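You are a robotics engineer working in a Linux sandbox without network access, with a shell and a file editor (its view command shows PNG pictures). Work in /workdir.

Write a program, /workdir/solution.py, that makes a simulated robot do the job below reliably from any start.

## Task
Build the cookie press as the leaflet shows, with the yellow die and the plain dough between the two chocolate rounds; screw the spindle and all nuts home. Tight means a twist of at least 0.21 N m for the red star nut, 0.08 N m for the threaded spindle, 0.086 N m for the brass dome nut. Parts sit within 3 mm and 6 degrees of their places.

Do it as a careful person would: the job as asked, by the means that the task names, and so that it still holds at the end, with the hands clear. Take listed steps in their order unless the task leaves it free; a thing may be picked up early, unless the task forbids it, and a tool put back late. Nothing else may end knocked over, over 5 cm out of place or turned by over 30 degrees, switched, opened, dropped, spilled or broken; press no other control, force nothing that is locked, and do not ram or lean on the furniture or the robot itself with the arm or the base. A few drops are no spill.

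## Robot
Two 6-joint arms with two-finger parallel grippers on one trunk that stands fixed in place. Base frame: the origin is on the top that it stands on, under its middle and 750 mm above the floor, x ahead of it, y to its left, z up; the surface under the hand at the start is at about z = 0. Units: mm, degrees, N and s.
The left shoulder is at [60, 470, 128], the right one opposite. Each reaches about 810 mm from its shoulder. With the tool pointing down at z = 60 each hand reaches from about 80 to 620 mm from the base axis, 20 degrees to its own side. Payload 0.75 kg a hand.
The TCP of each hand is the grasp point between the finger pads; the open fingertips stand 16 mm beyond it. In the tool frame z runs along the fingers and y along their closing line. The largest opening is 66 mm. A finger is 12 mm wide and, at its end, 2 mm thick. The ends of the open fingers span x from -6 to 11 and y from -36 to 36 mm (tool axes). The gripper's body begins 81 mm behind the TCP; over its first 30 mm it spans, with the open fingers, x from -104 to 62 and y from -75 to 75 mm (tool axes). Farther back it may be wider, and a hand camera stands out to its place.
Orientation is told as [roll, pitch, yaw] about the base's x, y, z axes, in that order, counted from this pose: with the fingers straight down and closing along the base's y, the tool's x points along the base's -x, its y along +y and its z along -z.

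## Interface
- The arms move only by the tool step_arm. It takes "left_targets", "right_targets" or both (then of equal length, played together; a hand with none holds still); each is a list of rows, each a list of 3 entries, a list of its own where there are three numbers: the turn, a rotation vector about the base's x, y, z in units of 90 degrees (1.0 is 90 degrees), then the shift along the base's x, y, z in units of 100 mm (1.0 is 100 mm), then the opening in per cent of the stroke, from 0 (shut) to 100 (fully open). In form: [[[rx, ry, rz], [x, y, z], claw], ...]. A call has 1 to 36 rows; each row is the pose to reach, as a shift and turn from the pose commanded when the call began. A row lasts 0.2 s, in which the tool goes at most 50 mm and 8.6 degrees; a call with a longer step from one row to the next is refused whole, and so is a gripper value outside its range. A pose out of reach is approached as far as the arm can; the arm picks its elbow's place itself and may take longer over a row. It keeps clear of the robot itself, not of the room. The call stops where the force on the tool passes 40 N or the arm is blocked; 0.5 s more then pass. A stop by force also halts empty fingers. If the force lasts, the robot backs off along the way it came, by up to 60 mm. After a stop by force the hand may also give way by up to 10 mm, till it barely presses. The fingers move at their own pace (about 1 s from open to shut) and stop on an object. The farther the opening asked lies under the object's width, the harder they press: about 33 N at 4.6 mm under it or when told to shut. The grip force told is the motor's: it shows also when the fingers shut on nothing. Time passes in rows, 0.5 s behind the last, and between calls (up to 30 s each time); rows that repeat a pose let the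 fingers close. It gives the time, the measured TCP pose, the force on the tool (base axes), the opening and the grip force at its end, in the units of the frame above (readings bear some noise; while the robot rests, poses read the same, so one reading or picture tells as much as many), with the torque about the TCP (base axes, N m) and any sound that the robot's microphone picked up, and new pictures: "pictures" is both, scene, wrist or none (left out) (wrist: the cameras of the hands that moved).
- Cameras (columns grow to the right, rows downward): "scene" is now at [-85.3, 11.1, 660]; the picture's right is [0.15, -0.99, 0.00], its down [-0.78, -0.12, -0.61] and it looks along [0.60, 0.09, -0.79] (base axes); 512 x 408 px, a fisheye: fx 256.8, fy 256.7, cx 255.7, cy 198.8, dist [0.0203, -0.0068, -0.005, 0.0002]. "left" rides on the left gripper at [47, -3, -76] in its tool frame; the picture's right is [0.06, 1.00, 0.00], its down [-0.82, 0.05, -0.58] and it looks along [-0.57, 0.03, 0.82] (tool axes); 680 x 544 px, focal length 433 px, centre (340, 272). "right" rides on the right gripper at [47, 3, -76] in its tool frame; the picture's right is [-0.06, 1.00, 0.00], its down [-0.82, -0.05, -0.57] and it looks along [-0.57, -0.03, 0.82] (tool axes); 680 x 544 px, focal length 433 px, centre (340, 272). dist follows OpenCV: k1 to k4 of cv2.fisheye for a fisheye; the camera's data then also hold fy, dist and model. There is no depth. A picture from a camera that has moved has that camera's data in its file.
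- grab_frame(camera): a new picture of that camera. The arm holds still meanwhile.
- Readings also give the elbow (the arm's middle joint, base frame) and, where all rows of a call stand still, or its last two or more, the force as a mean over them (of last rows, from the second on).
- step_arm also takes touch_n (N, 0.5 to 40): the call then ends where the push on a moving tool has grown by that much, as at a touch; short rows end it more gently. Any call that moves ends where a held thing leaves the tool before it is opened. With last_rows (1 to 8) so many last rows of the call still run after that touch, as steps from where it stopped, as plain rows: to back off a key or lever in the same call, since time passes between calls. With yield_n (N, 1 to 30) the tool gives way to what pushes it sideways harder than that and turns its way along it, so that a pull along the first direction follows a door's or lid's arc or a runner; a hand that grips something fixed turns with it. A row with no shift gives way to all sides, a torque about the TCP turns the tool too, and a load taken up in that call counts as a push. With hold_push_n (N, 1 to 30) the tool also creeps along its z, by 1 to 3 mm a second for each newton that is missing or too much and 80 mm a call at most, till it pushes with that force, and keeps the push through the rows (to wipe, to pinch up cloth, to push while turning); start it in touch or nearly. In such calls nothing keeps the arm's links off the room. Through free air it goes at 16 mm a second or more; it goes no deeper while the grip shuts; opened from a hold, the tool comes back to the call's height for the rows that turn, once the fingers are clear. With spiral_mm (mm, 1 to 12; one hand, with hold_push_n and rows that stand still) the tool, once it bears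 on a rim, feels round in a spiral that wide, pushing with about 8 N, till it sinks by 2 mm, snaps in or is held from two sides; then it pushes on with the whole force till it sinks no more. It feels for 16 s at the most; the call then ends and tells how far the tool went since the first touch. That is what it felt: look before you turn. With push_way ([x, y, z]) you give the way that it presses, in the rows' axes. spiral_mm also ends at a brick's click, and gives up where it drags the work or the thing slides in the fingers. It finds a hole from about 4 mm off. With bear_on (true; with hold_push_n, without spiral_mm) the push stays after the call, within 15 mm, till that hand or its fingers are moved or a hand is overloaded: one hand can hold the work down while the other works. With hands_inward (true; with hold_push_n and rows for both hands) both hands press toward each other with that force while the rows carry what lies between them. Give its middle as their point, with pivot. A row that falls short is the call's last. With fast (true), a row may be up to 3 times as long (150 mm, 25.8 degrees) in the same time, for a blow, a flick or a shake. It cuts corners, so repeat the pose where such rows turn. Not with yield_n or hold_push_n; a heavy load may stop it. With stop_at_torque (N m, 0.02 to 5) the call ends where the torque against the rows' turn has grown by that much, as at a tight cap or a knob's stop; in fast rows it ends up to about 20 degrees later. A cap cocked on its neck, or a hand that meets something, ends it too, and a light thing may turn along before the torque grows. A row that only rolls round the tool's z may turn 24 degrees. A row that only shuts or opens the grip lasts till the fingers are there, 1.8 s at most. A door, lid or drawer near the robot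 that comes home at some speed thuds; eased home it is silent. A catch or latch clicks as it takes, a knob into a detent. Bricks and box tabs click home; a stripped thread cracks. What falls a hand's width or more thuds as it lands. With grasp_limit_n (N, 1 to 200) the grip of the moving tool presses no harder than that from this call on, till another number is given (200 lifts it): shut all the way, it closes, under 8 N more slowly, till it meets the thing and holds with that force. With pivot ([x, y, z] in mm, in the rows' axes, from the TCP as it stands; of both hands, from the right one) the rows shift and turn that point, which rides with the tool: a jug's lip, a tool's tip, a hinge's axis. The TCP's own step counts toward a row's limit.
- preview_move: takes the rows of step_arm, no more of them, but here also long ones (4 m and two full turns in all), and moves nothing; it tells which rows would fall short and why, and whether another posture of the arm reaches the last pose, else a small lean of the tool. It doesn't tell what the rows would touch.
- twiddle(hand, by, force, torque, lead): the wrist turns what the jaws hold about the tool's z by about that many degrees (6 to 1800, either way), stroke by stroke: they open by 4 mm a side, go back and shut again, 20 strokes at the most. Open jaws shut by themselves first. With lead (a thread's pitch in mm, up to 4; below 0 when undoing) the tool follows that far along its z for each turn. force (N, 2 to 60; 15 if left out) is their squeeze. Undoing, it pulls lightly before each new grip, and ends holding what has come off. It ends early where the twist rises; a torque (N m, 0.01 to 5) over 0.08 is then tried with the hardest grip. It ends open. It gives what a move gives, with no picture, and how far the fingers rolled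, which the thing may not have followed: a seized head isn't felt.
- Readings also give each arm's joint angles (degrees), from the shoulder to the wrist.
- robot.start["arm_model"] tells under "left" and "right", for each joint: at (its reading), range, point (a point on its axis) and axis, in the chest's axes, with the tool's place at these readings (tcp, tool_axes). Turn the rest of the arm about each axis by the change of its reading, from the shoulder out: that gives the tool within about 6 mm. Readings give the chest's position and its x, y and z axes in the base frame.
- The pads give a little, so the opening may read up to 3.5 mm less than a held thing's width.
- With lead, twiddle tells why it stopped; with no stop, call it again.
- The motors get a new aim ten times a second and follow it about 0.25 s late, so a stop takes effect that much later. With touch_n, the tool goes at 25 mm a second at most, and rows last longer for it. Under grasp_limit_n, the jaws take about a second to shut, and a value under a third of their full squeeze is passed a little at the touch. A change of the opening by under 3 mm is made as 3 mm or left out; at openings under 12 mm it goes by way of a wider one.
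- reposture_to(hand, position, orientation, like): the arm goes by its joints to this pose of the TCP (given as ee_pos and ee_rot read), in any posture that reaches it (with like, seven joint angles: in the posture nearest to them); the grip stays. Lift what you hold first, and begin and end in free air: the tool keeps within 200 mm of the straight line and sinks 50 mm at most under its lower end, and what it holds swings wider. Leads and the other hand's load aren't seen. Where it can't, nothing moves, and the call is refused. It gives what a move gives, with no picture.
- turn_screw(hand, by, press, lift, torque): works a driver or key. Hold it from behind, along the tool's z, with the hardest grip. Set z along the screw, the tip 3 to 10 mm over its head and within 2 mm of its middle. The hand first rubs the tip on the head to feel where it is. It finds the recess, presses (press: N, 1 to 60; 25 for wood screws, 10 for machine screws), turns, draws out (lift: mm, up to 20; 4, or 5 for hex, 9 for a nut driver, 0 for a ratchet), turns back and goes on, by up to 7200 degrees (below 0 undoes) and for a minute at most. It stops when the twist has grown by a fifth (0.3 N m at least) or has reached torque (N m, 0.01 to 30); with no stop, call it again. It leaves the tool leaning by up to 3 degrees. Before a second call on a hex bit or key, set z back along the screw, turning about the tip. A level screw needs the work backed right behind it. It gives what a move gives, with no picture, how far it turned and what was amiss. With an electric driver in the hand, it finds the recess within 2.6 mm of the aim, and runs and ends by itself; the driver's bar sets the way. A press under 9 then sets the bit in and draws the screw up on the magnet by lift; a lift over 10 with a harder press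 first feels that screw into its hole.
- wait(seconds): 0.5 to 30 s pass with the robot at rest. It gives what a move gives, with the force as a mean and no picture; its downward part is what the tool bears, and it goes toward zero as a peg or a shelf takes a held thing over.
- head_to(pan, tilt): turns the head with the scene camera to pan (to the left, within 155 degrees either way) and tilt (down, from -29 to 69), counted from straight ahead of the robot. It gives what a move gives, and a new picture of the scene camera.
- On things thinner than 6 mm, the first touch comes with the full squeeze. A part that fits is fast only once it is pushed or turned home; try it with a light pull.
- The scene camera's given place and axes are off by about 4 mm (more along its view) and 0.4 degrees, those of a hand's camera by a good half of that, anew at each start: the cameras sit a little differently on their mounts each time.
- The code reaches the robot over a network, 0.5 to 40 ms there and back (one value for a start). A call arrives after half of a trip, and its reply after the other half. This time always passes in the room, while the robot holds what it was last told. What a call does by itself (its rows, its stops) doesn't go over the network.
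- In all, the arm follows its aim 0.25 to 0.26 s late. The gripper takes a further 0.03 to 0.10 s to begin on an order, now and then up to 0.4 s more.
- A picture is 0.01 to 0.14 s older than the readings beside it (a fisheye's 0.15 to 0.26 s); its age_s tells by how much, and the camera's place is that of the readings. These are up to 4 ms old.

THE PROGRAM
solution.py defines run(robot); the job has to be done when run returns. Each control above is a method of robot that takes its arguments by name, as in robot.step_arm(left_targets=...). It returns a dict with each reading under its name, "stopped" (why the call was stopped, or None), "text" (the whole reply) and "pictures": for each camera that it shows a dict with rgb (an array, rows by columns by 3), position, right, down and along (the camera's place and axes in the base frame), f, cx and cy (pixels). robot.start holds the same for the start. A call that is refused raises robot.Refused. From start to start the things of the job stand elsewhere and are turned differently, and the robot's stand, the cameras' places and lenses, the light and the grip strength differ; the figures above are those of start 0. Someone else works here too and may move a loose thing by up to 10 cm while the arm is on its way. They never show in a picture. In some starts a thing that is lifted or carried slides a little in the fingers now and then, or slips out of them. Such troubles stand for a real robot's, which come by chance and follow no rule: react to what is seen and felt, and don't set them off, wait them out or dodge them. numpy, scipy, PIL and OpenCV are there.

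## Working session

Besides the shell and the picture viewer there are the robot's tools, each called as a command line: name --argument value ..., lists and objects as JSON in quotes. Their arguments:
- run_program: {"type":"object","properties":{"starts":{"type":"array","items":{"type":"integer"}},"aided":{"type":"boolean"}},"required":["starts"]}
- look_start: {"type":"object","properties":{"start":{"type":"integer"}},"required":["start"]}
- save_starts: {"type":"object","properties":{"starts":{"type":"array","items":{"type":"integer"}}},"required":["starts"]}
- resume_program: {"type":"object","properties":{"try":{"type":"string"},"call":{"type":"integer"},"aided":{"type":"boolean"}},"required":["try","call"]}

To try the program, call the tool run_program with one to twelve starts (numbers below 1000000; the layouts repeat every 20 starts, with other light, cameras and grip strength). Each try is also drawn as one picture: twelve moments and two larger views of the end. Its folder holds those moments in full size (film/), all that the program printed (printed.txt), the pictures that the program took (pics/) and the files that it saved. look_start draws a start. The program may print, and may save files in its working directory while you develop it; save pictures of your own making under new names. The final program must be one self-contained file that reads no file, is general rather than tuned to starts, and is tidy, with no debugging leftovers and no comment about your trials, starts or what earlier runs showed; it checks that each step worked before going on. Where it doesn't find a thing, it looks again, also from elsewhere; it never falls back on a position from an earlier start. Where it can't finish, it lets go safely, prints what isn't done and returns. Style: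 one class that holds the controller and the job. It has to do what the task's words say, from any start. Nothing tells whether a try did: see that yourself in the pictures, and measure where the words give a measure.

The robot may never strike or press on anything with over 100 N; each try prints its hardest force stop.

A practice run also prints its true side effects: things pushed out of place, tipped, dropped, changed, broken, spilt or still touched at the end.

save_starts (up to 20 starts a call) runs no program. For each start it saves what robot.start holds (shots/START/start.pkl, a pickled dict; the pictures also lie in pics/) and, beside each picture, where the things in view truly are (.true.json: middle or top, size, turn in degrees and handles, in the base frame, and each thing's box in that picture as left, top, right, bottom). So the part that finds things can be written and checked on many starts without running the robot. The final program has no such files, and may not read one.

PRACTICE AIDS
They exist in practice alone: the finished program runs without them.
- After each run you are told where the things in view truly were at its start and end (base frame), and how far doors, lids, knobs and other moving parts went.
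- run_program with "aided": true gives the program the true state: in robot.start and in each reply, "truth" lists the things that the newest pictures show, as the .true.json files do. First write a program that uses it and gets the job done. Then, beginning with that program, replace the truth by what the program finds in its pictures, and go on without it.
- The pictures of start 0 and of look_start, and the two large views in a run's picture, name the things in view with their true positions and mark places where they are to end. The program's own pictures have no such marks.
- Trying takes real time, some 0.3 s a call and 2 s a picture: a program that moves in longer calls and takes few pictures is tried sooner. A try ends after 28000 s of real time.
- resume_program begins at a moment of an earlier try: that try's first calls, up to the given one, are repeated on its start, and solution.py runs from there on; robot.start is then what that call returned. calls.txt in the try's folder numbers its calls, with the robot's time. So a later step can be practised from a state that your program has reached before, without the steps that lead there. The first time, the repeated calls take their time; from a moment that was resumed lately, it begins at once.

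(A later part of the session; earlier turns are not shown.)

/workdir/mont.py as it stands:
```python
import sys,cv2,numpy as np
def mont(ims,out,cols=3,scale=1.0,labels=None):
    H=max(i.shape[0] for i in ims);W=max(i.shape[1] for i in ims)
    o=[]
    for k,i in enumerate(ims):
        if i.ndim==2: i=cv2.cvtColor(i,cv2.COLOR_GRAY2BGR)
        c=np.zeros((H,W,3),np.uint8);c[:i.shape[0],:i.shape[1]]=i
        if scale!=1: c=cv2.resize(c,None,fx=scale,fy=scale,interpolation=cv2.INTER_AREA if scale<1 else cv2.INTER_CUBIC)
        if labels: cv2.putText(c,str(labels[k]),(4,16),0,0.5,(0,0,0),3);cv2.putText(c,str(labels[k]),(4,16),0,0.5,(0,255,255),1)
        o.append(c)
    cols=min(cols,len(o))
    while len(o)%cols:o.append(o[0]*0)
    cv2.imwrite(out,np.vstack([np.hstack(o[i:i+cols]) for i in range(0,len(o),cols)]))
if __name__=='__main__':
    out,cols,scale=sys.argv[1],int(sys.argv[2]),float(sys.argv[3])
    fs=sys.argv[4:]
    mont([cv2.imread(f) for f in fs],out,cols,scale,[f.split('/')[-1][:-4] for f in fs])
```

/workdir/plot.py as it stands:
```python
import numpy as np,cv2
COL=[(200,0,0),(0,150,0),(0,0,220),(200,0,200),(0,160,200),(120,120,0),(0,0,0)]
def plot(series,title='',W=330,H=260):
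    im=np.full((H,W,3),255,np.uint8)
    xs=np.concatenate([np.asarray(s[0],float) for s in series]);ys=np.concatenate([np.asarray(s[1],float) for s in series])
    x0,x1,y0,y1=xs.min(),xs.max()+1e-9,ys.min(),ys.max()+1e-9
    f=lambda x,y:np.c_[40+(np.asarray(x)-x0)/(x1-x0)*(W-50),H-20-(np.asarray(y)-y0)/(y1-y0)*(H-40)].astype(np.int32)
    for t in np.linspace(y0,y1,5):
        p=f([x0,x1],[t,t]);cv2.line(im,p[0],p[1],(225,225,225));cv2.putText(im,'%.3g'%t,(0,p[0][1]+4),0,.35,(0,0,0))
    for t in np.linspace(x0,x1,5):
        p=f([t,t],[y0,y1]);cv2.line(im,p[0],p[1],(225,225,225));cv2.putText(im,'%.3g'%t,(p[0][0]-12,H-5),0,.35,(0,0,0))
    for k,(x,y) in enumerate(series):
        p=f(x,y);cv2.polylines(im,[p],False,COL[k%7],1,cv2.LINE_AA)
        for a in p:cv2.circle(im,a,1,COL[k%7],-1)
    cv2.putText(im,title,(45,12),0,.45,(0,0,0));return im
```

```bash
cd /workdir && cat src/60_look.py dev_log.py mk.py lv sm
```

```text
    # ---- looking

    def snap(self, *arms):
        """An undeveloped view from each of these hands, taken at rest."""
        self.play(*[(arm, [arm.joints]) for arm in arms], pictures="wrist")
        return [self.view_from(arm) for arm in arms]

    def look(self, arm):
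        return [develop(view) for view in self.snap(arm)]

    def view_from(self, arm):
        picture = self.reply["pictures"][arm.hand]
        camera = pose(picture["position"], turn(turn_of(np.transpose([picture[k] for k in ("right", "down", "along")]))))
        return orient(Record(arm=arm, joints=arm.joints, mount=inverse(arm.reading) @ camera, rgb=picture["rgb"],
                             focal=picture["f"], centre=np.array([picture["cx"], picture["cy"]]) - 0.5, width=arm.width))

    def look_at(self, point, earlier=(), subject=None, distances=(150, 210, 280)):
        """A view of a point from a free stance, and from another side than the earlier views."""
        ring, others, body, options = point + at_height(circle(14, 8), 0), self.others(subject), hand_body(OPEN), []
        for arm in self.arms:
            points = self.obstacles(arm)
            for distance, pitch, yaw in product(distances, (10, -10, -30), range(-90, 91, 22)):
                tool = tool_pose(point, 0, pitch, heading(point - SHOULDER[arm.hand]) + yaw) @ pose(-EYE - distance * GAZE)
                joints, eye = readings_for(arm, tool), carry(tool, EYE)
                if joint_room(joints) > 0 and tool[2, 3] > 90 and arm_gap(arm, body, joints, points) > 18:
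                    novelty = min([35] + [angle(eye - point, view.camera[:3, 3] - point) for view in earlier]) / 35
                    cost = distance / 400 + norm((joints - arm.joints) * JOINT_LEVERS) / 1200 + 0.3 * arm.parked
                    options.append((cost - novelty - 2 * uncovered(eye, ring, others).mean(), arm, tool))
        _, arm, tool = cheapest(options, "no stance to look from")
        self.travel(arm, tool)
        arm.opening = OPEN
        return self.look(arm)

    # ---- knowing where things are

    def others(self, thing):
        return [(other.form, other.at) for other in self.things.values() if other is not thing]

    def family(self, thing):
        """A thing and all that is fitted on it."""
        return [thing] + [member for other in self.things.values() if other.parent == thing.name
                          for member in self.family(other)]

    def put(self, thing, at):
        for member in self.family(thing)[1:]:
            member.at = at @ inverse(thing.at) @ member.at
        thing.at = pose(at[:3, 3], turn(turn_of(at)))

    def survey(self):
        """Calibrates the arms, and finds the fixtures and all things."""
        self.play(*[(arm, self.sweep(arm, [arm.joints + [0, -7, 0, 0, 7, 0]])) for arm in self.arms])
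        views = []
        for station in CALIBRATION_POSES + SURVEY_POSES:
            self.move_both(station)
            views += self.snap(*self.arms)
        spots = calibrate(self.arms, views)
        for arm in self.arms:
            arm.cast = colour_cast([view for view in views[:2 * len(CALIBRATION_POSES)] if view.arm is arm])
        for view in views:
            develop(orient(view))
        self.move_both(PARKING_POSE)
        self.leaflet = leaflet_points(spots, self.dice)
        self.fixtures = np.vstack([self.fixtures, self.leaflet])
        missing = []
        for kind, form in FORMS.items():
            for name in [step.part for step in LEAFLET if step.part.startswith(kind)] or [kind]:
                thing = Record(name=name, form=form, grasp=GRASPS.get(kind), at=pose(-Z * 1e3), parent=None, tight=False)
                self.things[name] = thing
                if not self.search(thing, views, self.tiles()):
                    missing.append(thing)
        self.level(views)
        for colour, height in (("board or mat", 10), ("cloth", 30), ("cloth", 50)):
            points = coloured_points(views, colour, height)
            for thing in self.things.values():
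                if thing.form.colour != "teal" and lowest(thing.form, thing.at) < height - 5:
                    points = points[norm((points - middle_of(thing.form, thing.at))[:, :2]) > thing.form.radius + height / 4]
            self.fixtures = np.vstack([self.fixtures, points])
        for thing in missing:
            self.hunt(thing)

    def level(self, views):
        """Tilts and shifts the arms' frame so that the upright things stand on their supports."""
        things = [thing for thing in self.things.values() if angle(thing.at[:3, 2], Z) < 1 and thing.at[2, 3] > -5]
        places = np.array([fit(best_views(views, thing.form, thing.at, 5), thing.form, thing.at, thing.at,
                               [3, 3, 3, 0.05, 0.05, 3], self.others(thing))[:3, 3] for thing in things])
        heights, use = wrap(places[:, 2], 10), np.ones(len(places), bool)
        for tolerance in (2, 1, 1):
            plane = np.linalg.lstsq(at_height(places[use, :2], 1), heights[use], rcond=None)[0]
            use = np.abs(at_height(places[:, :2], 1) @ plane - heights) < tolerance
        dbg("level", plane * [57, 57, 1], heights - at_height(places[:, :2], 1) @ plane)
        change = pose(-Z * plane[2], swing(np.r_[-plane[:2], 1], Z))
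        for arm in self.arms:
            shoulder = pose(SHOULDER[arm.hand])
            arm.errors[18:] = offset(change @ stepped(shoulder, arm.errors[18:]), shoulder)
        for view in views:
            view.camera = change @ view.camera
        for thing in self.things.values():
            if thing.at[2, 3] > -5:
                self.put(thing, at_rest(views, thing.form, change @ thing.at, self.others(thing))[1])
        self.note(self.reply)

    def tiles(self, middle=(0, 0, 0), radius=np.inf):
        """Places on the table to search, round a middle and in front of the leaflet."""
        tiles = grid(range(30, 600, TILE), range(-500, 680, TILE), [0])
        foot = self.leaflet[self.leaflet[:, 2] == 0]
        front = np.interp(tiles[:, 1], foot[:, 1], foot[:, 0], np.inf, np.inf)
        return tiles[(norm((tiles - middle)[:, :2]) < radius) & (tiles[:, 0] < front + 10)]

    def search(self, thing, views, tiles):
        """Finds a loose thing in these views, however it lies; tells whether it did."""
        form, hits = thing.form, [(0, None)]
        for tilt in form.tilts:
            hits += [(score, at) for score, at in candidates(views, form, tiles, tilt, self.others(thing))
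                     if norm(self.leaflet - middle_of(form, at)).min() > 16]
            score, at = max(hits, key=lambda hit: hit[0])
            if score > 0.92 * form.clarity:
                break
        dbg("search", thing.name, round(score, 2), at is not None and (middle_of(form, at), angle(at[:3, 2], Z).round()))
        if score > 0.7 * form.clarity:
            self.put(thing, at)
        return score > 0.7 * form.clarity

    def hunt(self, thing):
        """Looks for a loose thing, from where it was last known outward."""
        last = middle_of(thing.form, thing.at) * [1, 1, 0]
        places = sorted(grid((130, 280, 430), range(-400, 600, 160), [0]), key=lambda place: norm(place - last))
        for place in [last] + places if thing.at[2, 3] > -50 else places:
            views = []
            for _ in range(3):
                views += self.look_at(place + Z * 20, views, thing, (260, 330))
                if len(views) > 1 and self.search(thing, views, self.tiles(place, 170)):
                    return
        raise Setback(f"the {thing.name} is nowhere to be seen")

    def track(self, thing, views, near, far):
        """Brings a thing's pose up to date from these views; tells whether they show it."""
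        score, at = polish(views, thing.form, thing.at, near, far, self.others(thing), self.dice)
        dbg_fit(self, thing, views, score, at)
        if score > 0.6 * thing.form.clarity:
            self.put(thing, at)
        return score > 0.6 * thing.form.clarity

    def track_upright(self, thing, views):
        return self.track(thing, views, [1.5, 1.5, 0.3, 0.15, 0.15, 1], [5, 5, 0.3, 0.15, 0.15, 4])

    def measure_load(self, arm, views):
        """Sees how the held part sits in the fingers."""
        slacks = np.array([[1, 0.5, 0.7, 0.7, 1.5, 1], [4, 0.7, 4, 1, 7, 2]])
        if arm.load.grasp.soft:  # a squashed outline tells only the place across the fingers
            slacks *= [1, 0.01, 0.1, 0.03, 0.02, 0.1]
        near, far = (covariance(slack, arm.tool) for slack in slacks)
        if not self.track(arm.load, views, near, far) and arm.width < arm.load.grasp.width - 10:
            arm.load = None
            raise Setback("the part has left the fingers")
        arm.hold = inverse(arm.tool) @ arm.load.at



# ---- development only
import pickle, time, traceback, builtins
class Stream:
    def __init__(s,n): s.name=n; s.f=None; s.n=0
    def append(s,x):
        s.f=s.f or open(s.name,'wb'); pickle.dump(x,s.f); s.f.flush(); s.n+=1
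    def __len__(s): return s.n
class Logged:
    def __init__(s, robot):
        s.robot=robot; s.start=robot.start; s.Refused=robot.Refused; s.log=Stream('log.pkl'); s.log.append(('start',{},s.slim(robot.start))); s.f=open('log.txt','w'); s.t=robot.start['time_s']
    def slim(s,r):
        r=dict(r)
        if r.get('pictures'):
            r['pictures']={k:dict(v,rgb=cv2.imencode('.png',v['rgb'])[1].tobytes()) for k,v in r['pictures'].items()}
        return r
    def __getattr__(s,n):
        def f(**k):
            if s.t>s.limit or s.t>2700: raise RuntimeError('step takes too long')
            try: r=getattr(s.robot,n)(**k)
            except s.Refused as e:
                s.log.append((n,k,'Refused: '+str(e))); raise
            s.log.append((n,k,s.slim(r))); s.t=r.get('time_s',s.t)
            odd=[l for l in r.get('text','').splitlines() if not l.startswith(('left','right','chest','head','time','truth'))]
            if odd: dbg('ODD',odd)
            return r
        return f
    t=0;limit=1e9
def dbg(*a):
    builtins.print('[%d %.0fs]'%(len(ROBOT.log)-1,ROBOT.t),*a,file=ROBOT.f,flush=True)
import os
FITS=Stream('fits.pkl')
def dbg_skip(*a): pass
def dbg_fit(s,thing,views,score,at):
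    n=len(ROBOT.log)-1
    dbg('fit',thing.name,round(score,2),offset(at,thing.at),at[:3,3])
    FITS.append((n,thing.name,thing.at,at,score,{k:t.at for k,t in s.things.items()},[(v.call,v.arm.hand,v.camera,v.tool,v.arm.cast,cv2.imencode('.png',v.free)[1]) for v in views]))
def dbg_state(s,k):
    ROBOT.limit=ROBOT.t+330
    d={a:b for a,b in s.__dict__.items() if a not in('robot','reply','troubles')}
    d['things']={n:Record(**dict(t.__dict__,form=None,grasp=None)) for n,t in s.things.items()}
    d['arms']=[Record(**dict(a.__dict__,load=a.load and a.load.name)) for a in s.arms]
    pickle.dump(d,open('state%s.pkl'%k,'wb'));dbg('STATE',k,'call',len(ROBOT.log)-1)
def restore(s,blob):
    import base64,zlib
    s.__dict__.update(pickle.loads(zlib.decompress(base64.b85decode(blob))))
    for n,t in s.things.items(): k=n.rstrip(' 12');t.form=FORMS[k];t.grasp=GRASPS.get(k);t.__dict__.setdefault('tight',False)
    for a in s.arms: a.load=a.load and s.things[a.load];a.__dict__.setdefault('pressed',0.)
    s.note(s.reply)
_vf=CookiePress.view_from
def _view_from(s,arm):
    v=_vf(s,arm);v.call=len(ROBOT.log)-1;return v
CookiePress.view_from=_view_from
def run(robot):
    global ROBOT
    np.set_printoptions(suppress=True,precision=2,linewidth=200)
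    ROBOT=Logged(robot)
    try: main(ROBOT)
    except Exception: dbg("".join(l for l in traceback.format_exc().splitlines(True) if not l.startswith("    "))); builtins.print(traceback.format_exc()[-80:])
    import resource; dbg('END cpu',round(time.process_time()),'MB',resource.getrusage(0).ru_maxrss//1024)
def dbg_more(): pass
def dbg_roll(s,arm):
    r=s.reply;h=arm.hand
    t=[(x['centre'],x['yaw'],x['tilt']) for x in r.get('truth') or [] if ('nut' in x['name'] or 'spindle' in x['name']) and norm(np.array(x['centre'][:2])-arm.tool[:2,3])<25]
    dbg('  roll q6 %.0f'%arm.joints[5],carry(arm.tool,Z*16).round(1),np.degrees(arm.tool[:2,2]).round(1),r[h+'_ft_force'],'T',r[h+'_ft_torque'][2],arm.width,*t)
def dbg_tight(s,arm,step): dbg('TIGHT',step.part,arm.load.at[2,3]-s.seat_of(step)[2,3])
# python mk.py LAST [run_dir:STATE[:LAST][:snippet.py] ...]  dev build: fresh starts run steps -1..LAST; resumed ones pick the saved state that matches the arms
import sys,os,zlib,base64,re
s='def steps(s,a,b):\n    for k in range(a,b+1):\n        dbg_state(s,k)\n        s.fetch_base() if k<0 else s.fit_part(LEAFLET[k])\n    dbg_state(s,b+1)\n'
if 'def persist' in open('src/80_job.py').read(): s=s.replace('s.fetch_base() if k<0 else s.fit_part(LEAFLET[k])','s.persist(s.fetch_base,FOOTING) if k<0 else s.persist(s.fit_part,LEAFLET[k])')
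s+='def main(robot):\n    s=CookiePress(robot)\n'
for a in sys.argv[2:]:
    d,k,*rest=a.split(':');d='runs/'+d
    line=re.findall(r'\[(\d+) (\d+)s\] STATE %s call'%k,open(d+'/log.txt').read())[-1];print(d,k,'call',line[0],'(add the resumed calls)' ,'t',line[1])
    s+='    if abs(robot.start["time_s"]-%s)<9:\n'%line[1]
    s+='        restore(s,%r)\n'%base64.b85encode(zlib.compress(open(f'{d}/state{k}.pkl','rb').read())).decode()
    if len(rest)>1: s+=''.join('        '+l for l in open(rest[1]))
    else: s+=f'        steps(s,{k},{rest[0] if rest else 16})\n'
    s+='        return\n'
s+=f'    assert robot.start["time_s"]<1,robot.start["time_s"]\n    '+('s.build()\n    if not s.things["piston"].parent and s.things["cradle"].parent: steps(s,9,16)\n' if sys.argv[1]=='16' else f's.survey()\n    steps(s,-1,{sys.argv[1]})\n')
open('/tmp/main.py','w').write(s);os.system('python build.py /tmp/main.py')
#!/bin/bash
sed -e "s/, /,/g; s/  */ /g; s/\[ /[/g; s/ \]/]/g; s/\.0\([],)]\)/\1/g" runs/$1/log.txt
#!/bin/bash
for d in runs/$1_*; do r=${d#runs/}; echo "== $r $(grep -o '[0-9]*s\] STATE -\?[0-9]\+ ' $d/log.txt | sed 's/s\] STATE /:/' | awk -F: '{printf "%s@%s ",$2+0,$1}')"; ./lv $r | grep "SETBACK\|ODD\|TIGHT\|Error\|END\|replanned" | cut -c1-150 | head -${2:-14}; cat $d/printed.txt | tail -2 | cut -c1-100; done
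```

```bash
cd /workdir && ./sm 025 8 | cut -c1-220; ./lv 025_start1 | awk '/STATE 12/{f=1} f' | grep -v "option\|settle" | head -60 | cut -c1-170
```

```text
== 025_start0 -1@74 0@190 -1@260 1@260 2@329 3@376 
[223 395s] SETBACK cup the grip on the cup failed
RuntimeError: step takes too long
[345 709s] END cpu 254 MB 394
RuntimeError: step takes too long

== 025_start1 -1@76 0@158 -1@230 1@230 2@304 3@352 4@409 5@458 6@526 7@577 8@624 9@672 10@748 11@883 12@934 
[302 511s] SETBACK chocolate dough 1 the chocolate dough 1 is not on its seat
[480 778s] SETBACK spacer 2 the base is no longer there
[611 974s] SETBACK star nut 1 the fingers have come off the part
[633 1012s] ODD ['stopped in row 1 (left hand): the held thing left the tool; the commanded pose is now the measured one']
[633 1012s] SETBACK star nut 1 stopped in row 1 (left hand): the held thing left the tool; the commanded pose is now the measured one
RuntimeError: step takes too long
[772 1340s] END cpu 297 MB 397
RuntimeError: step takes too long

== 025_start2 -1@77 0@195 -1@266 1@266 
[164 330s] ODD ['stops so far: 1,the hardest at 53 N','stopped in row 20 (left hand): the force on the tool passed its limit at 53 N (the readings are
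[164 330s] SETBACK cradle stopped in row 20 (left hand): the force on the tool passed its limit at 53 N (the readings are from after the stop); the co
[165 332s] ODD ['stops so far: 2,the hardest at 63 N','stopped in row 4 (left hand): the force on the tool passed its limit at 63 N (the readings are 
[165 332s] SETBACK cradle stopped in row 4 (left hand): the force on the tool passed its limit at 63 N (the readings are from after the stop); the com
[166 333s] ODD ['stops so far: 3,the hardest at 63 N','stopped in row 4 (left hand): the force on the tool passed its limit at 49 N (the readings are 
[166 333s] SETBACK cradle stopped in row 4 (left hand): the force on the tool passed its limit at 49 N (the readings are from after the stop); the com
[167 335s] ODD ['stops so far: 4,the hardest at 63 N','stopped in row 4 (left hand): the force on the tool passed its limit at 59 N (the readings are 
[167 335s] SETBACK cradle stopped in row 4 (left hand): the force on the tool passed its limit at 59 N (the readings are from after the stop); the com
Gave up: stopped in row 4 (left hand): the force on the tool passed its limit at 63 N (the readings 
== 025_start3 -1@75 0@211 -1@273 1@273 2@336 3@419 4@486 5@536 6@587 7@634 8@683 9@734 10@803 
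[183 348s] SETBACK yellow die the yellow die is no longer there
[487 833s] SETBACK spacer 2 the base is no longer there
[521 895s] SETBACK spacer 2 the base is no longer there
[552 952s] SETBACK spacer 2 the base is no longer there
[584 1010s] SETBACK spacer 2 the base is no longer there
[616 1073s] SETBACK spacer 2 the base is no longer there
[651 1134s] SETBACK spacer 2 the base is no longer there
[660 1151s] END cpu 312 MB 395
Gave up: the base is no longer there. Not in place: spacer 2, bridge, star nut 1, star nut 2, spindl
== 025_start4 -1@72 0@200 -1@268 1@268 2@329 3@420 4@484 5@536 6@582 7@631 8@682 9@732 10@802 11@872 12@923 13@1287 14@1548 
[212 384s] SETBACK yellow die the yellow die is not on its seat
[587 963s] ODD ['stopped in row 1 (left hand): the held thing left the tool; the commanded pose is now the measured one']
[587 963s] SETBACK star nut 1 stopped in row 1 (left hand): the held thing left the tool; the commanded pose is now the measured one
[609 998s] ODD ['stopped in row 1 (left hand): the held thing left the tool; the commanded pose is now the measured one']
[609 998s] SETBACK star nut 1 stopped in row 1 (left hand): the held thing left the tool; the commanded pose is now the measured one
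[632 1034s] ODD ['stopped in row 1 (left hand): the held thing left the tool; the commanded pose is now the measured one']
[632 1034s] SETBACK star nut 1 stopped in row 1 (left hand): the held thing left the tool; the commanded pose is now the measured one
[657 1072s] SETBACK star nut 1 the fingers have come off the part
Gave up: the spindle cannot be gripped. Not in place: spindle, hand grip, dome nut.
== 025_start5 -1@72 0@243 -1@314 1@363 2@438 3@524 4@586 5@636 6@690 7@735 8@789 9@844 10@914 11@983 12@1033 
[263 485s] SETBACK yellow die the yellow die is not on its seat
[654 1073s] SETBACK star nut 1 the fingers have come off the part
[682 1112s] SETBACK star nut 1 the fingers have come off the part
RuntimeError: step takes too long
[824 1441s] END cpu 335 MB 395
RuntimeError: step takes too long

== 025_start7 -1@71 0@142 -1@205 1@205 2@270 3@324 4@392 5@440 6@486 7@532 8@579 9@625 10@696 11@774 12@823 
[552 860s] SETBACK star nut 1 the fingers have come off the part
RuntimeError: step takes too long
[690 1189s] END cpu 275 MB 391
RuntimeError: step takes too long

== 025_start9 -1@75 0@196 -1@258 1@258 2@325 3@374 4@433 5@483 6@557 7@600 8@657 9@707 10@783 
[315 542s] SETBACK chocolate dough 1 the chocolate dough 1 is not on its seat
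[490 813s] SETBACK spacer 2 the base is no longer there
[526 880s] SETBACK spacer 2 the base is no longer there
[563 947s] SETBACK spacer 2 the base is no longer there
[590 1001s] ODD ['stopped in row 5 (left hand): the held thing left the tool; the commanded pose is now the measured one']
[590 1001s] SETBACK spacer 2 stopped in row 5 (left hand): the held thing left the tool; the commanded pose is now the measured one
[614 1052s] SETBACK spacer 2 the base is no longer there
[651 1111s] SETBACK spacer 2 the base is no longer there
Gave up: the base is no longer there. Not in place: spacer 2, bridge, star nut 1, star nut 2, spindl
[583 934s] STATE 12 call 583
[583 934s] within star nut 1 [-299.17 -337.02 -174.44] 0.1
[583 934s] travel left 18 2 [-16. 13. 13. 1. 65. 14.]
[585 940s] fit star nut 1 0.78 [-0.7 0.25 -0.05 0. 0. -0.18] [443.34 363.81 9.97]
[587 942s] feel [0.64 -0.14 -15.57 -0.22 -0.39 0.22] 0.0 [-1.3,0.3,1.3] 41.8
[588 943s] feel [-0.93 -0. -9.35 0.03 -0.54 -0.1] 0.0 [0.1,-0.4,2.1] 41.8
[589 944s] feel [1.38 -0.86 -0.12 -0.12 -0.57 -0.02] 0.0 [0,-0.6,3] 41.8
[592 947s] gripped star nut 1 26.9 32.5
[593 949s] travel left 18 2 [-82. 13. -19. 1. 97. 5.]
[595 954s] fit star nut 1 0.69 [-0.55 0.28 -0.46 0.13 -0.15 0.] [121.1 52.74 220.84]
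[595 954s] travel left 18 1 [-79. 17. -23. 1. 97. 8.]
[597 956s] fit star nut 1 0.7 [0.04 -0.25 0. 0.1 0.03 -0.01] [141.81 40.01 214.92]
[597 956s] travel left 18 2 [-86. 16. -23. 1. 97. 2.]
[599 960s] fit star nut 1 0.67 [-0.26 -0.02 -0.42 0.8 0.08 -0.01] [98.67 36.12 215.96]
[599 960s] fit base 0.72 [-1.94 0.19 0. 0.01 0.07 0.04] [181.18 46.21 -0.67]
[599 960s] travel left 18 2 [-82. 12. -17. 1. 95. 5.]
[601 964s] feel [1.44 -1.92 -1.57 -0.89 -0.26 -0.05] 0.0 [0.2,-0.7,2.9] 26.9
[602 966s] feel [0.07 -0.89 -0.06 -0.6 -0.04 -0.07] 0.0 [-0.7,-0.9,3.3] 26.9
[604 967s] feel [-0.14 -0.04 1.43 -0.29 0.08 0.41] 0.0 [1.2,-9.5,3.2] 26.9
[605 968s] feel [-0.32 0.29 -1.47 -0.29 0.08 0.4] 0.0 [0.4,-9.1,3.3] 26.9
[606 969s] feel [0.54 -0.23 1.23 -0.39 -0.03 0.4] 0.0 [0.4,-8.9,2.7] 26.9
[606 969s] entered star nut 1 7.2 [-0.54 0.23 8.77 0.39 0.03 -0.4]
[607 970s] feel [0.49 -0.17 -8.68 0.01 0.09 -0.01] 2.5 [0,-8.3,4.6] 26.9
[608 971s] feel [0.38 -0.12 -8.8 0.41 0.11 -0.02] 5.2 [-0.7,-7,7] 26.9
[608 971s] lowered star nut 1 [-0.38 0.12 8.8 -0.41 -0.11 0.02]
[608 971s] STATE star nut 1 call 608
[610 973s] roll q6 -18 [117.6 53.9 200.4] [-0.2 -0.8] [-1.3,7.5,2.5] T -0.61 29.2 ([117,51,202],-142,0)
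[611 974s] roll q6 -42 [108.5 55. 201.5] [-0.7 -0.5] [-5.1,7.3,3.2] T -0.23 22.4 ([116,48,202],-140,0)
[611 974s] SETBACK star nut 1 the fingers have come off the part
[612 975s] travel left 5 2 [-90. 4. -9. 9. 90. -46.]
[614 981s] travel left 18 1 [-80. 1. -7. -3. 87. 30.]
[616 986s] fit star nut 1 0.87 [9.51 -6.19 -0.95 0.14 -1.16 17.38] [117.07 48.42 194.55]
[616 986s] travel left 18 1 [-74. -2. 8. 1. 75. 5.]
[618 990s] travel left 18 1 [-50. -2. 18. -29. 67. 83.]
[620 993s] fit base 0.78 [-0.65 -1.77 -0.9 -0.18 0.03 0.09] [180.53 44.44 -1.57]
[620 993s] within star nut 1 [-0.59 -1.61 9.02] 0.4
[620 993s] within star nut 1 [-0.59 -1.61 9.02] 0.4
[620 993s] travel left 18 2 [-83. 15. -25. 1. 101. 1.]
[622 1000s] fit star nut 1 0.79 [-0.19 0.08 -0.05 -0. -0. 0.16] [116.88 48.5 194.5]
[624 1003s] feel [-0.41 -1.5 -14.59 -0.09 -0. -0.23] 0.0 [2,-9.6,3.1] 42.2
[625 1004s] feel [-0.12 -0.9 -5.5 0.02 -0.1 -0.37] 0.0 [0.4,-6.4,0.8] 42.2
[626 1004s] feel [0.1 -0.67 -1.81 0.02 -0.1 -0.28] 0.0 [0.5,-6.2,2.9] 42.2
[627 1006s] feel [-0.09 -0.33 -0.81 0.12 -0.08 -0.28] 0.0 [0.3,-6.4,2.7] 42.2
[628 1007s] gripped star nut 1 26.9 33.0
[629 1008s] feel [-1.12 -1.74 -8.97 0.03 -0.23 -0.01] 2.6 [0.8,-5.7,7.4] 26.9
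[630 1009s] feel [-1.14 -1.65 -9. 0.53 -0.17 0.08] 5.2 [1.4,-4.9,10.5] 26.9
[630 1009s] lowered star nut 1 [1.14 1.65 9. -0.53 0.17 -0.08]
[630 1009s] STATE star nut 1 call 630
[632 1010s] roll q6 -21 [115.9 51.4 199.8] [-0.2 0.1] [0.1,3.6,7.5] T -0.67 29.2 ([116,48,202],-140,0)
[633 1012s] ODD ['stopped in row 1 (left hand): the held thing left the tool; the commanded pose is now the measured one']
[633 1012s] SETBACK star nut 1 stopped in row 1 (left hand): the held thing left the tool; the commanded pose is now the measured one
[635 1014s] travel left 18 1 [-79. 17. -29. -8. 107. -60.]
[637 1019s] travel left 18 1 [-79. 2. -7. -3. 87. 30.]
[639 1024s] fit star nut 1 0.34 [-0.03 -1.48 10.48 4.5 -1.03 -33.38] [115.88 49.92 204.68]
[639 1024s] travel left 18 1 [-63. 6. -6. -29. 89. 90.]
[641 1028s] fit star nut 1 0.31 [-0.33 -2.89 -1.22 0.28 -3.97 20.85] [115.58 48.51 192.98]
[641 1028s] travel left 18 2 [-50. -4. 30. -32. 62. 97.]
[643 1034s] travel left 18 1 [-80. -27. 52. -2. 36. 8.]
[645 1038s] search star nut 1 0 False
[645 1038s] travel left 18 1 [-115. -6. 33. 35. 60. -88.]
```

```bash
cd /workdir && ./lv 025_start7 | awk -F'[][ ]' '$2>550' | grep -v "option\|settle\|feel\|travel" | head -22 | cut -c1-150; echo; ./lv 025_start4 | awk '/STATE 13/{f=1} f' | grep -v "option\|travel" | awk '/STATE star nut 2/{f=1} f' | cut -c1-130 | awk 'NR<48 || /share|TIGHT|STATE/'
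```

```text
[551 860s] roll q6 -21 [97.2 68.1 201.2] [0.2 -1.5] [0.4,8.7,0.8] T -0.64 28.8 ([99,63,202],-143,0)
[552 860s] roll q6 -46 [86.7 69.6 200.7] [-0.9 -0.8] [-3.9,7.4,4] T -0.26 19.7 ([98,59,202],-142,0)
[552 860s] SETBACK star nut 1 the fingers have come off the part
[557 870s] fit star nut 1 0.32 [0.43 -3.59 0.18 1.06 0.94 5.57] [87.24 67.22 194.29]
[559 876s] fit star nut 1 0.24 [-0.35 -4.7 -0.67 -1.72 6.91 2.84] [86.46 66.11 193.44]
[563 886s] search star nut 1 0 False
[565 889s] search star nut 1 0 False
[569 896s] search star nut 1 0 False
[571 900s] search star nut 1 0 False
[575 910s] search star nut 1 0 False
[578 922s] search star nut 1 0 False
[583 937s] search star nut 1 0 False
[585 943s] search star nut 1 0 False
[589 950s] search star nut 1 0 False
[591 954s] search star nut 1 0 False
[595 960s] search star nut 1 0 False
[597 966s] search star nut 1 0 False
[601 977s] search star nut 1 0 False
[603 982s] search star nut 1 0 False
[607 992s] search star nut 1 0 False
[610 1004s] search star nut 1 0 False
[615 1018s] search star nut 1 0 False

[892 1330s] STATE star nut 2 call 892
[894 1331s] roll q6 -40 [101. 42. 198.3] [0.3 -0.2] [-1.2,8.5,0.7] T -0.61 29.1 ([110,38,202],54,0)
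[895 1333s] ODD ['stopped in row 1 (left hand): the held thing left the tool; the commanded pose is now the measured one']
[895 1333s] SETBACK star nut 2 stopped in row 1 (left hand): the held thing left the tool; the commanded pose is now the measured 
[900 1341s] fit star nut 2 0.84 [1.98 -7.44 0.74 1.4 -0.13 -29.65] [103.53 33.28 194.55]
[904 1349s] fit base 0.84 [-0.97 -2.91 -0.18 -0.25 -0.16 2.53] [161.18 58.71 -0.61]
[904 1349s] within star nut 2 [2.51 1.04 9.03] 1.4
[904 1349s] within star nut 2 [2.51 1.04 9.03] 1.4
[906 1356s] fit star nut 2 0.76 [-0.08 -0.47 -0.11 -0. 0. -0.77] [103.45 32.81 194.44]
[908 1359s] feel [0.3 -0.67 -18.16 -0.03 0.16 -0.21] 0.0 [1.5,-11.1,4.5] 42.0
[909 1360s] feel [0.04 -0.42 -9.26 -0.05 0.25 -0.09] 0.0 [0.2,-9.5,4.1] 42.0
[910 1361s] feel [0.03 -0.7 -2.84 0.16 0.2 0.13] 0.0 [0.7,-10.8,3.8] 42.0
[911 1362s] feel [-0.11 -0.43 1.65 0.14 0.3 0.14] 0.0 [1.6,-8.2,3.2] 42.0
[911 1362s] settle [-0.11 -0.43 1.65 0.14 0.3 0.14]
[912 1363s] settle [-0.11 -0.85 1.54 0.04 0.27 0.14]
[913 1364s] settle [-0.01 -0.83 1.35 0.14 0.3 0.14]
[914 1364s] settle [-0.43 0.07 0.29 0.53 0.41 -0.25]
[915 1366s] gripped star nut 2 26.9 33.0
[916 1366s] feel [-2.22 -1.53 -8.9 -0.9 0.59 0.] 2.6 [1.5,-7.6,3.8] 26.9
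[917 1368s] feel [-2.11 -1.52 -8.97 -0.58 0.57 -0.09] 5.3 [1,-7,6.5] 26.9
[917 1368s] lowered star nut 2 [2.11 1.52 8.97 0.58 -0.57 0.09]
[917 1368s] STATE star nut 2 call 917
[919 1369s] roll q6 -32 [103.6 32.7 199.4] [0.6 -0.1] [-0.1,-4.1,-0.3] T -0.08 26.9 ([110,32,202],66,0)
[920 1370s] roll q6 -56 [103.7 32.5 199.5] [0.6 -0.1] [0.9,-9.3,3.8] T -0.07 26.9 ([110,32,202],91,1)
[921 1370s] roll q6 -80 [103.7 32.7 199.6] [0.7 -0.] [0.8,-7.2,2.8] T -0.08 26.9 ([110,32,202],115,1)
[922 1371s] roll q6 -104 [103.5 33.4 199.5] [0.6 0.] [1.5,-0.2,0.9] T -0.01 26.9 ([110,33,202],138,1)
[923 1372s] roll q6 -128 [103.5 33.6 199.6] [0.6 0.1] [0.1,0.3,0.5] T -0.05 26.9 ([110,33,202],163,1)
[924 1373s] roll q6 -152 [103.4 33.1 199.7] [0.6 -0.] [0,-5.5,1.7] T -0.07 26.9 ([110,32,202],-173,2)
[925 1373s] roll q6 -130 [103.6 33.4 199.6] [0.5 0.] [0,1.8,-1.5] T 0.07 26.6 ([110,33,202],164,0)
[926 1374s] roll q6 -106 [103.9 33.1 199.5] [0.6 -0.] [-0.2,-1.5,-0.4] T 0.1 26.6 ([110,32,202],140,0)
[927 1375s] roll q6 -82 [103.9 33. 199.4] [0.6 -0.] [-0.2,0.8,0] T 0.1 26.6 ([110,32,202],116,0)
[928 1376s] roll q6 -58 [103.8 32.9 199.4] [0.5 -0.] [0,1.3,-0.4] T 0.14 26.6 ([110,32,202],92,0)
[929 1376s] roll q6 -34 [103.8 32.6 199.1] [0.4 -0.1] [0,1.9,-1.2] T 0.07 26.6 ([110,32,202],68,0)
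[930 1377s] roll q6 -10 [103.7 32.6 199.] [0.4 -0.1] [-0.2,-1,-0.1] T 0.08 26.6 ([110,32,202],44,0)
[931 1378s] roll q6 14 [103.7 32.6 198.9] [0.4 -0.1] [1,1.8,-0.2] T 0.07 26.6 ([110,32,201],20,0)
[932 1379s] roll q6 39 [103.6 32.6 198.8] [0.3 -0.1] [-0.3,1.3,0] T 0.1 26.6 ([110,32,201],-4,0)
[933 1380s] roll q6 62 [103.5 32.6 198.7] [0.3 -0.1] [-0.1,0.8,0] T 0.11 26.6 ([110,32,201],-28,0)
[934 1380s] roll q6 86 [103.5 32.7 198.7] [0.3 -0.] [-0.2,-0.3,-0.5] T 0.11 26.6 ([110,32,201],-52,0)
[935 1381s] roll q6 110 [103.5 32.8 198.6] [0.3 0.] [0.7,-3.5,-0.1] T 0.1 26.6 ([110,32,201],-76,0)
[936 1382s] roll q6 134 [103.4 33.1 198.8] [0.3 0.1] [0.3,1.5,0.2] T 0.1 26.6 ([110,32,201],-100,0)
[937 1382s] roll q6 158 [103.5 33.2 198.8] [0.3 0.] [0.4,3.2,0.8] T 0.09 26.6 ([110,32,201],-124,0)
[938 1383s] roll q6 167 [103.5 33.2 198.7] [0.2 0.1] [0.7,-0.6,0.4] T 0.1 26.6 ([110,32,201],-133,0)
[942 1390s] feel [0.87 1.35 -12.28 -0.12 -0.3 -0.15] 0.0 [1.6,-11.3,2.5] 45.6
[943 1391s] feel [-0.03 0.35 -4.78 -0. -0.01 -0.13] 0.0 [1,-9.6,3.6] 45.6
[944 1392s] feel [-0.05 -0.08 0.01 -0. -0.01 -0.22] 0.0 [1,-10.7,3.5] 45.6
[944 1392s] settle [-0.05 -0.08 0.01 -0. -0.01 -0.22]
[945 1393s] gripped star nut 2 26.6 32.3
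[1046 1489s] share 0.03 0.1
[1085 1528s] share 0.11 0.1
[1090 1532s] share 0.73 0.1
[1095 1536s] share 0.94 0.10500000000000001
[1100 1539s] share 1.13 0.11
[1100 1539s] TIGHT star nut 2 2.620802841229704
[1105 1548s] STATE 14 call 1105
[1199 1751s] STATE end call 1199
```

```bash
cd /workdir && cat dv.py ed.py; for s in 1 3 4 5 7 9; do echo s$s; ./lv 025_start$s | awk '/STATE 9 /{f=1} /STATE 13/{f=0} f' | grep "fit base\|STATE 1\|search base" | cut -c1-110 | head -9; done
```

```text
import sys,glob,pickle,os,time
sys.path.insert(0,'/workdir')
from mont import mont
from plot import plot
for _f in sorted(glob.glob('/workdir/src/*.py'))[:0]: pass
exec(compile(''.join(open(f).read() for f in sorted(glob.glob('/workdir/src/*.py'))),'/workdir/solution.py','exec'))
np.set_printoptions(suppress=True,precision=2,linewidth=200)
dbg=print
def unstream(p):
    f=open(p,'rb');out=[]
    try:
        while True: out.append(pickle.load(f))
    except Exception: pass
    return out[0] if isinstance(out[0],list) else out
def load(run): return unstream(glob.glob(f'/workdir/runs/{run}/log.pkl')[0])
def full(r):
    r=dict(r)
    if r.get('pictures'): r['pictures']={k:dict(v,rgb=cv2.imdecode(np.frombuffer(v['rgb'],'u1'),1)) for k,v in r['pictures'].items()}
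    return r
def cal(n):
    V,P,T=pickle.load(open(f'/tmp/cal{n}.pkl','rb'))
    for v in V: v.free=np.ones(v.rgb.shape[:2],'u1')
    for v in V[:2]: v.arm.cast=colour_cast([u for u in V[:20] if u.arm is v.arm])
    for v in V: r=v.rgb;develop(orient(v));v.rgb=r
    return V,P,T
NS=(1,2,4,5,7,8,9,14,15,16)
def crop(v,c,mm,S=300,items=(),others=()):
    c=np.asarray(c,float);p=project(v,c);k=S/(mm*v.focal/carry(inverse(v.camera),c)[2])
    im=cv2.warpAffine(np.ascontiguousarray(v.rgb[...,::-1]),np.c_[-k*np.eye(2),S/2+k*p],(S,S),flags=cv2.INTER_CUBIC)
    for form,at in items:
        e=visible_edges(v,form,at,[o for o in list(items)+list(others) if o[1] is not at])
        for q,o in zip(S/2-(e.pixels-p)*k,e.outline): cv2.circle(im,(q*16).astype(int),12,(255,0,255) if o else (0,0,255),-1,cv2.LINE_AA,4)
    return im
def nearest(V,c,r=15):
    c=np.asarray(c,float);pts=c+grid((-r,r),(-r,r),(0,))
    return sorted([v for v in V if in_sight(v,pts,()).all()],key=lambda v:norm(v.camera[:3,3]-c))
SPIN={1:(382,225,23,115),2:(446,281,23,32),4:(357,328,22,90),7:(430,330,53,-90),16:(456,509,12,89),0:(398,506,12,0)}
DOME={1:(452,-341,21),2:(442,-211,21),5:(407,-163,21),16:(471,-241,21)}
KEY={'base':'base','dish':'dish','cradle':'cradle','cup':'cup','yellow fl':'yellow die','barrel':'barrel','choc':'chocolate dough','plain':'plain dough','piston':'piston','spacer':'spacer','bridge':'bridge','star nut':'star nut','hand grip':'hand grip'}
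def truth_items(T):
    return [(k,pose(t['centre'][:2]+t['foot_top_z'][:1],turn(Z*t['yaw'])),t.get('tilt',0)) for t in T for s,k in KEY.items() if s in t['name']]
def overlay(v,items):
    im=np.ascontiguousarray(v.rgb[...,::-1])
    for form,at in items:
        e=visible_edges(v,form,at,[o for o in items if o[1] is not at])
        for q,o in zip(e.pixels,e.outline): cv2.circle(im,(q*16).astype(int),12,(255,0,255) if o else (0,0,255),-1,cv2.LINE_AA,4)
    return im
def truth(n,T):
    G=pickle.load(open('/tmp/gt.pkl','rb'))[n]
    return [(k,G@a,t) for k,a,t in truth_items(T)]
def fits(run): return unstream(f'/workdir/runs/{run}/fits.pkl')
def fviews(log,f):
    V=[]
    for call,h,cam,tool,cast,free in f[6]:
        r=full(log[call][2]);p=r['pictures'][h]
        v=Record(arm=Record(hand=h,errors=np.zeros(24),cast=cast),joints=np.zeros(6),mount=pose(),rgb=p['rgb'],focal=p['f'],centre=np.array([p['cx'],p['cy']])-.5,width=r[h+'_gripper_width'],call=call)
        v.free=cv2.imdecode(free,0);develop(v);v.rgb=p['rgb'];v.camera,v.tool,v.free=cam,tool,cv2.imdecode(free,0);v.joints=joints_for(h,tool_pose(r[h+'_ee_pos'],*r[h+'_ee_rot']));V.append(v)
    return V
FORM=lambda n:FORMS[n.rstrip(' 12')]
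def show(specs,out='v/a.png',cols=4,S=400,mm=None):
    ims=[];L=[]
    for run,name,lo,hi in specs:
        log=load(run)
        for f in fits(run):
            if f[1].startswith(name) and lo<=f[0]<=hi:
                fm=FORM(f[1])
                for v in fviews(log,f):
                    ims.append(crop(v,middle_of(fm,f[3]),mm or 2.8*np.hypot(fm.radius,fm.height/2),S,[(fm,f[3])],[(FORM(k),a) for k,a in f[5].items() if k!=f[1]]));L.append(f'{run[-2:]} {v.call} {f[1]} {f[4]:.2f}')
    mont(ims,out,cols,labels=L)
def state(run,k):
    s=CookiePress(Record(Refused=KeyError,start=pickle.load(open('/workdir/shots/7/start.pkl','rb'))))
    s.__dict__.update(pickle.load(open(f'/workdir/runs/{run}/state{k}.pkl','rb')))
    for n,t in s.things.items(): k=n.rstrip(' 12');t.form=FORMS[k];t.grasp=GRASPS.get(k);t.tight=False
    for a in s.arms: a.load=a.load and s.things[a.load]
    f=s.fixtures;s.fixtures=np.vstack([robot_points(),f[f[:,0]>160]])
    return s
import glob
def sub(a,b,n=1):
    hit=[f for f in glob.glob('/workdir/src/*.py') if a in open(f).read()]
    assert len(hit)==1,(hit,a)
    s=open(hit[0]).read();assert s.count(a)==n,(s.count(a),a)
    open(hit[0],'w').write(s.replace(a,b))
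def fn(name,new):
    import re
    for f in glob.glob('/workdir/src/*.py'):
        s=open(f).read();m=re.search(r'^( *)def %s\(.*\n(?:(?:\1 +.*)?\n)*'%name,s,re.M)
        if m:
            tail=m.group(0)[len(m.group(0).rstrip('\n')):]
            open(f,'w').write(s[:m.start()]+(new.strip('\n')+tail if new else '')+s[m.end():]);return
    raise KeyError(name)
s1
[428 707s] fit base 0.57 [0.31 -0.63 0.05 0.05 0.05 -0.1] [181.66 46.23 0.25]
[461 748s] STATE 10 call 461
[480 778s] fit base 0.0 [0. 0. 0. 0. 0. 0.] [181.66 46.23 0.25]
[496 813s] fit base 0.79 [-0.41 -0.43 -1.66 -0.48 -0.22 -0.] [181.26 45.8 -1.42]
[511 841s] fit base 0.55 [0.38 0.25 -0.02 0.03 0.09 -0.53] [181.68 46.22 -0.72]
[547 883s] STATE 11 call 547
[565 911s] fit base 0.75 [1.44 -0.2 0.05 -0.07 0.03 0.52] [183.12 46.02 -0.67]
[583 934s] STATE 12 call 583
[599 960s] fit base 0.72 [-1.94 0.19 0. 0.01 0.07 0.04] [181.18 46.21 -0.67]
s3
[437 762s] fit base 0.81 [0.24 -0.43 -0.1 -0. -0.01 -0.19] [143.27 60.31 -0.44]
[470 803s] STATE 10 call 470
[487 833s] fit base 0.0 [0. 0. 0. 0. 0. 0.] [143.27 60.31 -0.44]
[504 866s] fit base 0.79 [-0.71 0.07 -1.44 -0.4 -0.05 0.2] [142.56 60.39 -1.88]
[521 895s] fit base 0.0 [0. 0. 0. 0. 0. 0.] [142.47 60.58 -1.]
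[537 926s] fit base 0.78 [-0.08 -0.07 -0.73 -0.15 0. 0.04] [142.39 60.51 -1.73]
[552 952s] fit base 0.0 [0. 0. 0. 0. 0. 0.] [142.38 60.6 -0.95]
[568 982s] fit base 0.78 [0.26 -0.28 -0.79 -0.31 -0.02 0.] [142.64 60.32 -1.73]
[584 1010s] fit base 0.0 [0. 0. 0. 0. 0. 0.] [142.59 60.46 -0.93]
s4
[444 761s] fit base 0.67 [0.27 0.87 -0.01 0.07 0.07 0.25] [160.95 59.92 -0.37]
[478 802s] STATE 10 call 478
[493 832s] fit base 0.67 [-0.09 -0.14 0.01 0.04 0.04 0.09] [160.86 59.78 -0.36]
[526 872s] STATE 11 call 526
[542 900s] fit base 0.73 [-0.57 -0.73 -0.09 0. -0.02 -0.1] [160.3 59.06 -0.45]
[561 923s] STATE 12 call 561
[575 949s] fit base 0.69 [0.65 0.32 0. 0.03 0.04 0.17] [160.95 59.37 -0.45]
[596 981s] fit base 0.85 [0.29 0.57 -0.36 0.2 0.05 -0.83] [161.24 59.94 -0.81]
[618 1017s] fit base 0.86 [0.13 0.46 -0.3 0.2 -0.19 -0.34] [161.35 60.5 -0.41]
s5
[510 874s] fit base 0.65 [-0.02 0.23 -0.01 0. 0.08 0.12] [165.55 61.69 0.41]
[544 914s] STATE 10 call 544
[561 945s] fit base 0.7 [0.01 0.01 -0.02 0.03 0.06 0.33] [165.55 61.71 0.39]
[593 983s] STATE 11 call 593
[610 1012s] fit base 0.76 [-0.88 0.06 -0.04 0.04 -0.01 0.02] [164.67 61.77 0.35]
[627 1033s] STATE 12 call 627
[642 1059s] fit base 0.67 [0.56 0.1 -0.03 -0.02 0.09 -0.14] [165.23 61.86 0.32]
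[663 1090s] fit base 0.83 [0.6 -0.83 -0.15 -0.27 -0.4 0.31] [165.83 61.04 0.17]
s7
[401 657s] fit base 0.79 [1.04 -0.22 0.06 -0.02 0.05 0.03] [162.84 58. -0.7]
[434 696s] STATE 10 call 434
[455 730s] fit base 0.66 [-0.24 0.16 0. 0.02 -0.03 -0.07] [162.6 58.16 -0.7]
[493 774s] STATE 11 call 493
[508 800s] fit base 0.75 [0.49 -0.19 -0.03 0.01 0.01 -0.02] [163.09 57.97 -0.73]
[526 823s] STATE 12 call 526
[540 847s] fit base 0.73 [-0.35 0.4 -0.01 0.01 0.01 0.11] [162.74 58.37 -0.74]
s9
[430 735s] fit base 0.76 [0.3 0.18 -0. 0.04 0.13 -0.17] [171.01 53.21 -0.33]
[472 783s] STATE 10 call 472
[490 813s] fit base 0.0 [0. 0. 0. 0. 0. 0.] [171.01 53.21 -0.33]
[507 848s] fit base 0.74 [-0.17 -0.35 0.21 0.19 0.24 -0.01] [170.84 52.86 -0.12]
[526 880s] fit base 0.0 [0. 0. 0. 0. 0. 0.] [171.09 52.79 -0.17]
[542 912s] fit base 0.66 [-0.46 -0.24 0.34 -0.23 0.52 0.] [170.63 52.55 0.17]
[563 947s] fit base 0.0 [0. 0. 0. 0. 0. 0.] [171.19 52.59 0.48]
[579 982s] fit base 0.72 [-0.29 0.19 -0.49 0.11 0.38 -0.25] [170.89 52.79 -0.01]
[599 1024s] fit base 0.74 [-0.27 0.12 0. 0.16 0.4 -0.14] [170.88 52.85 -0.09]
```

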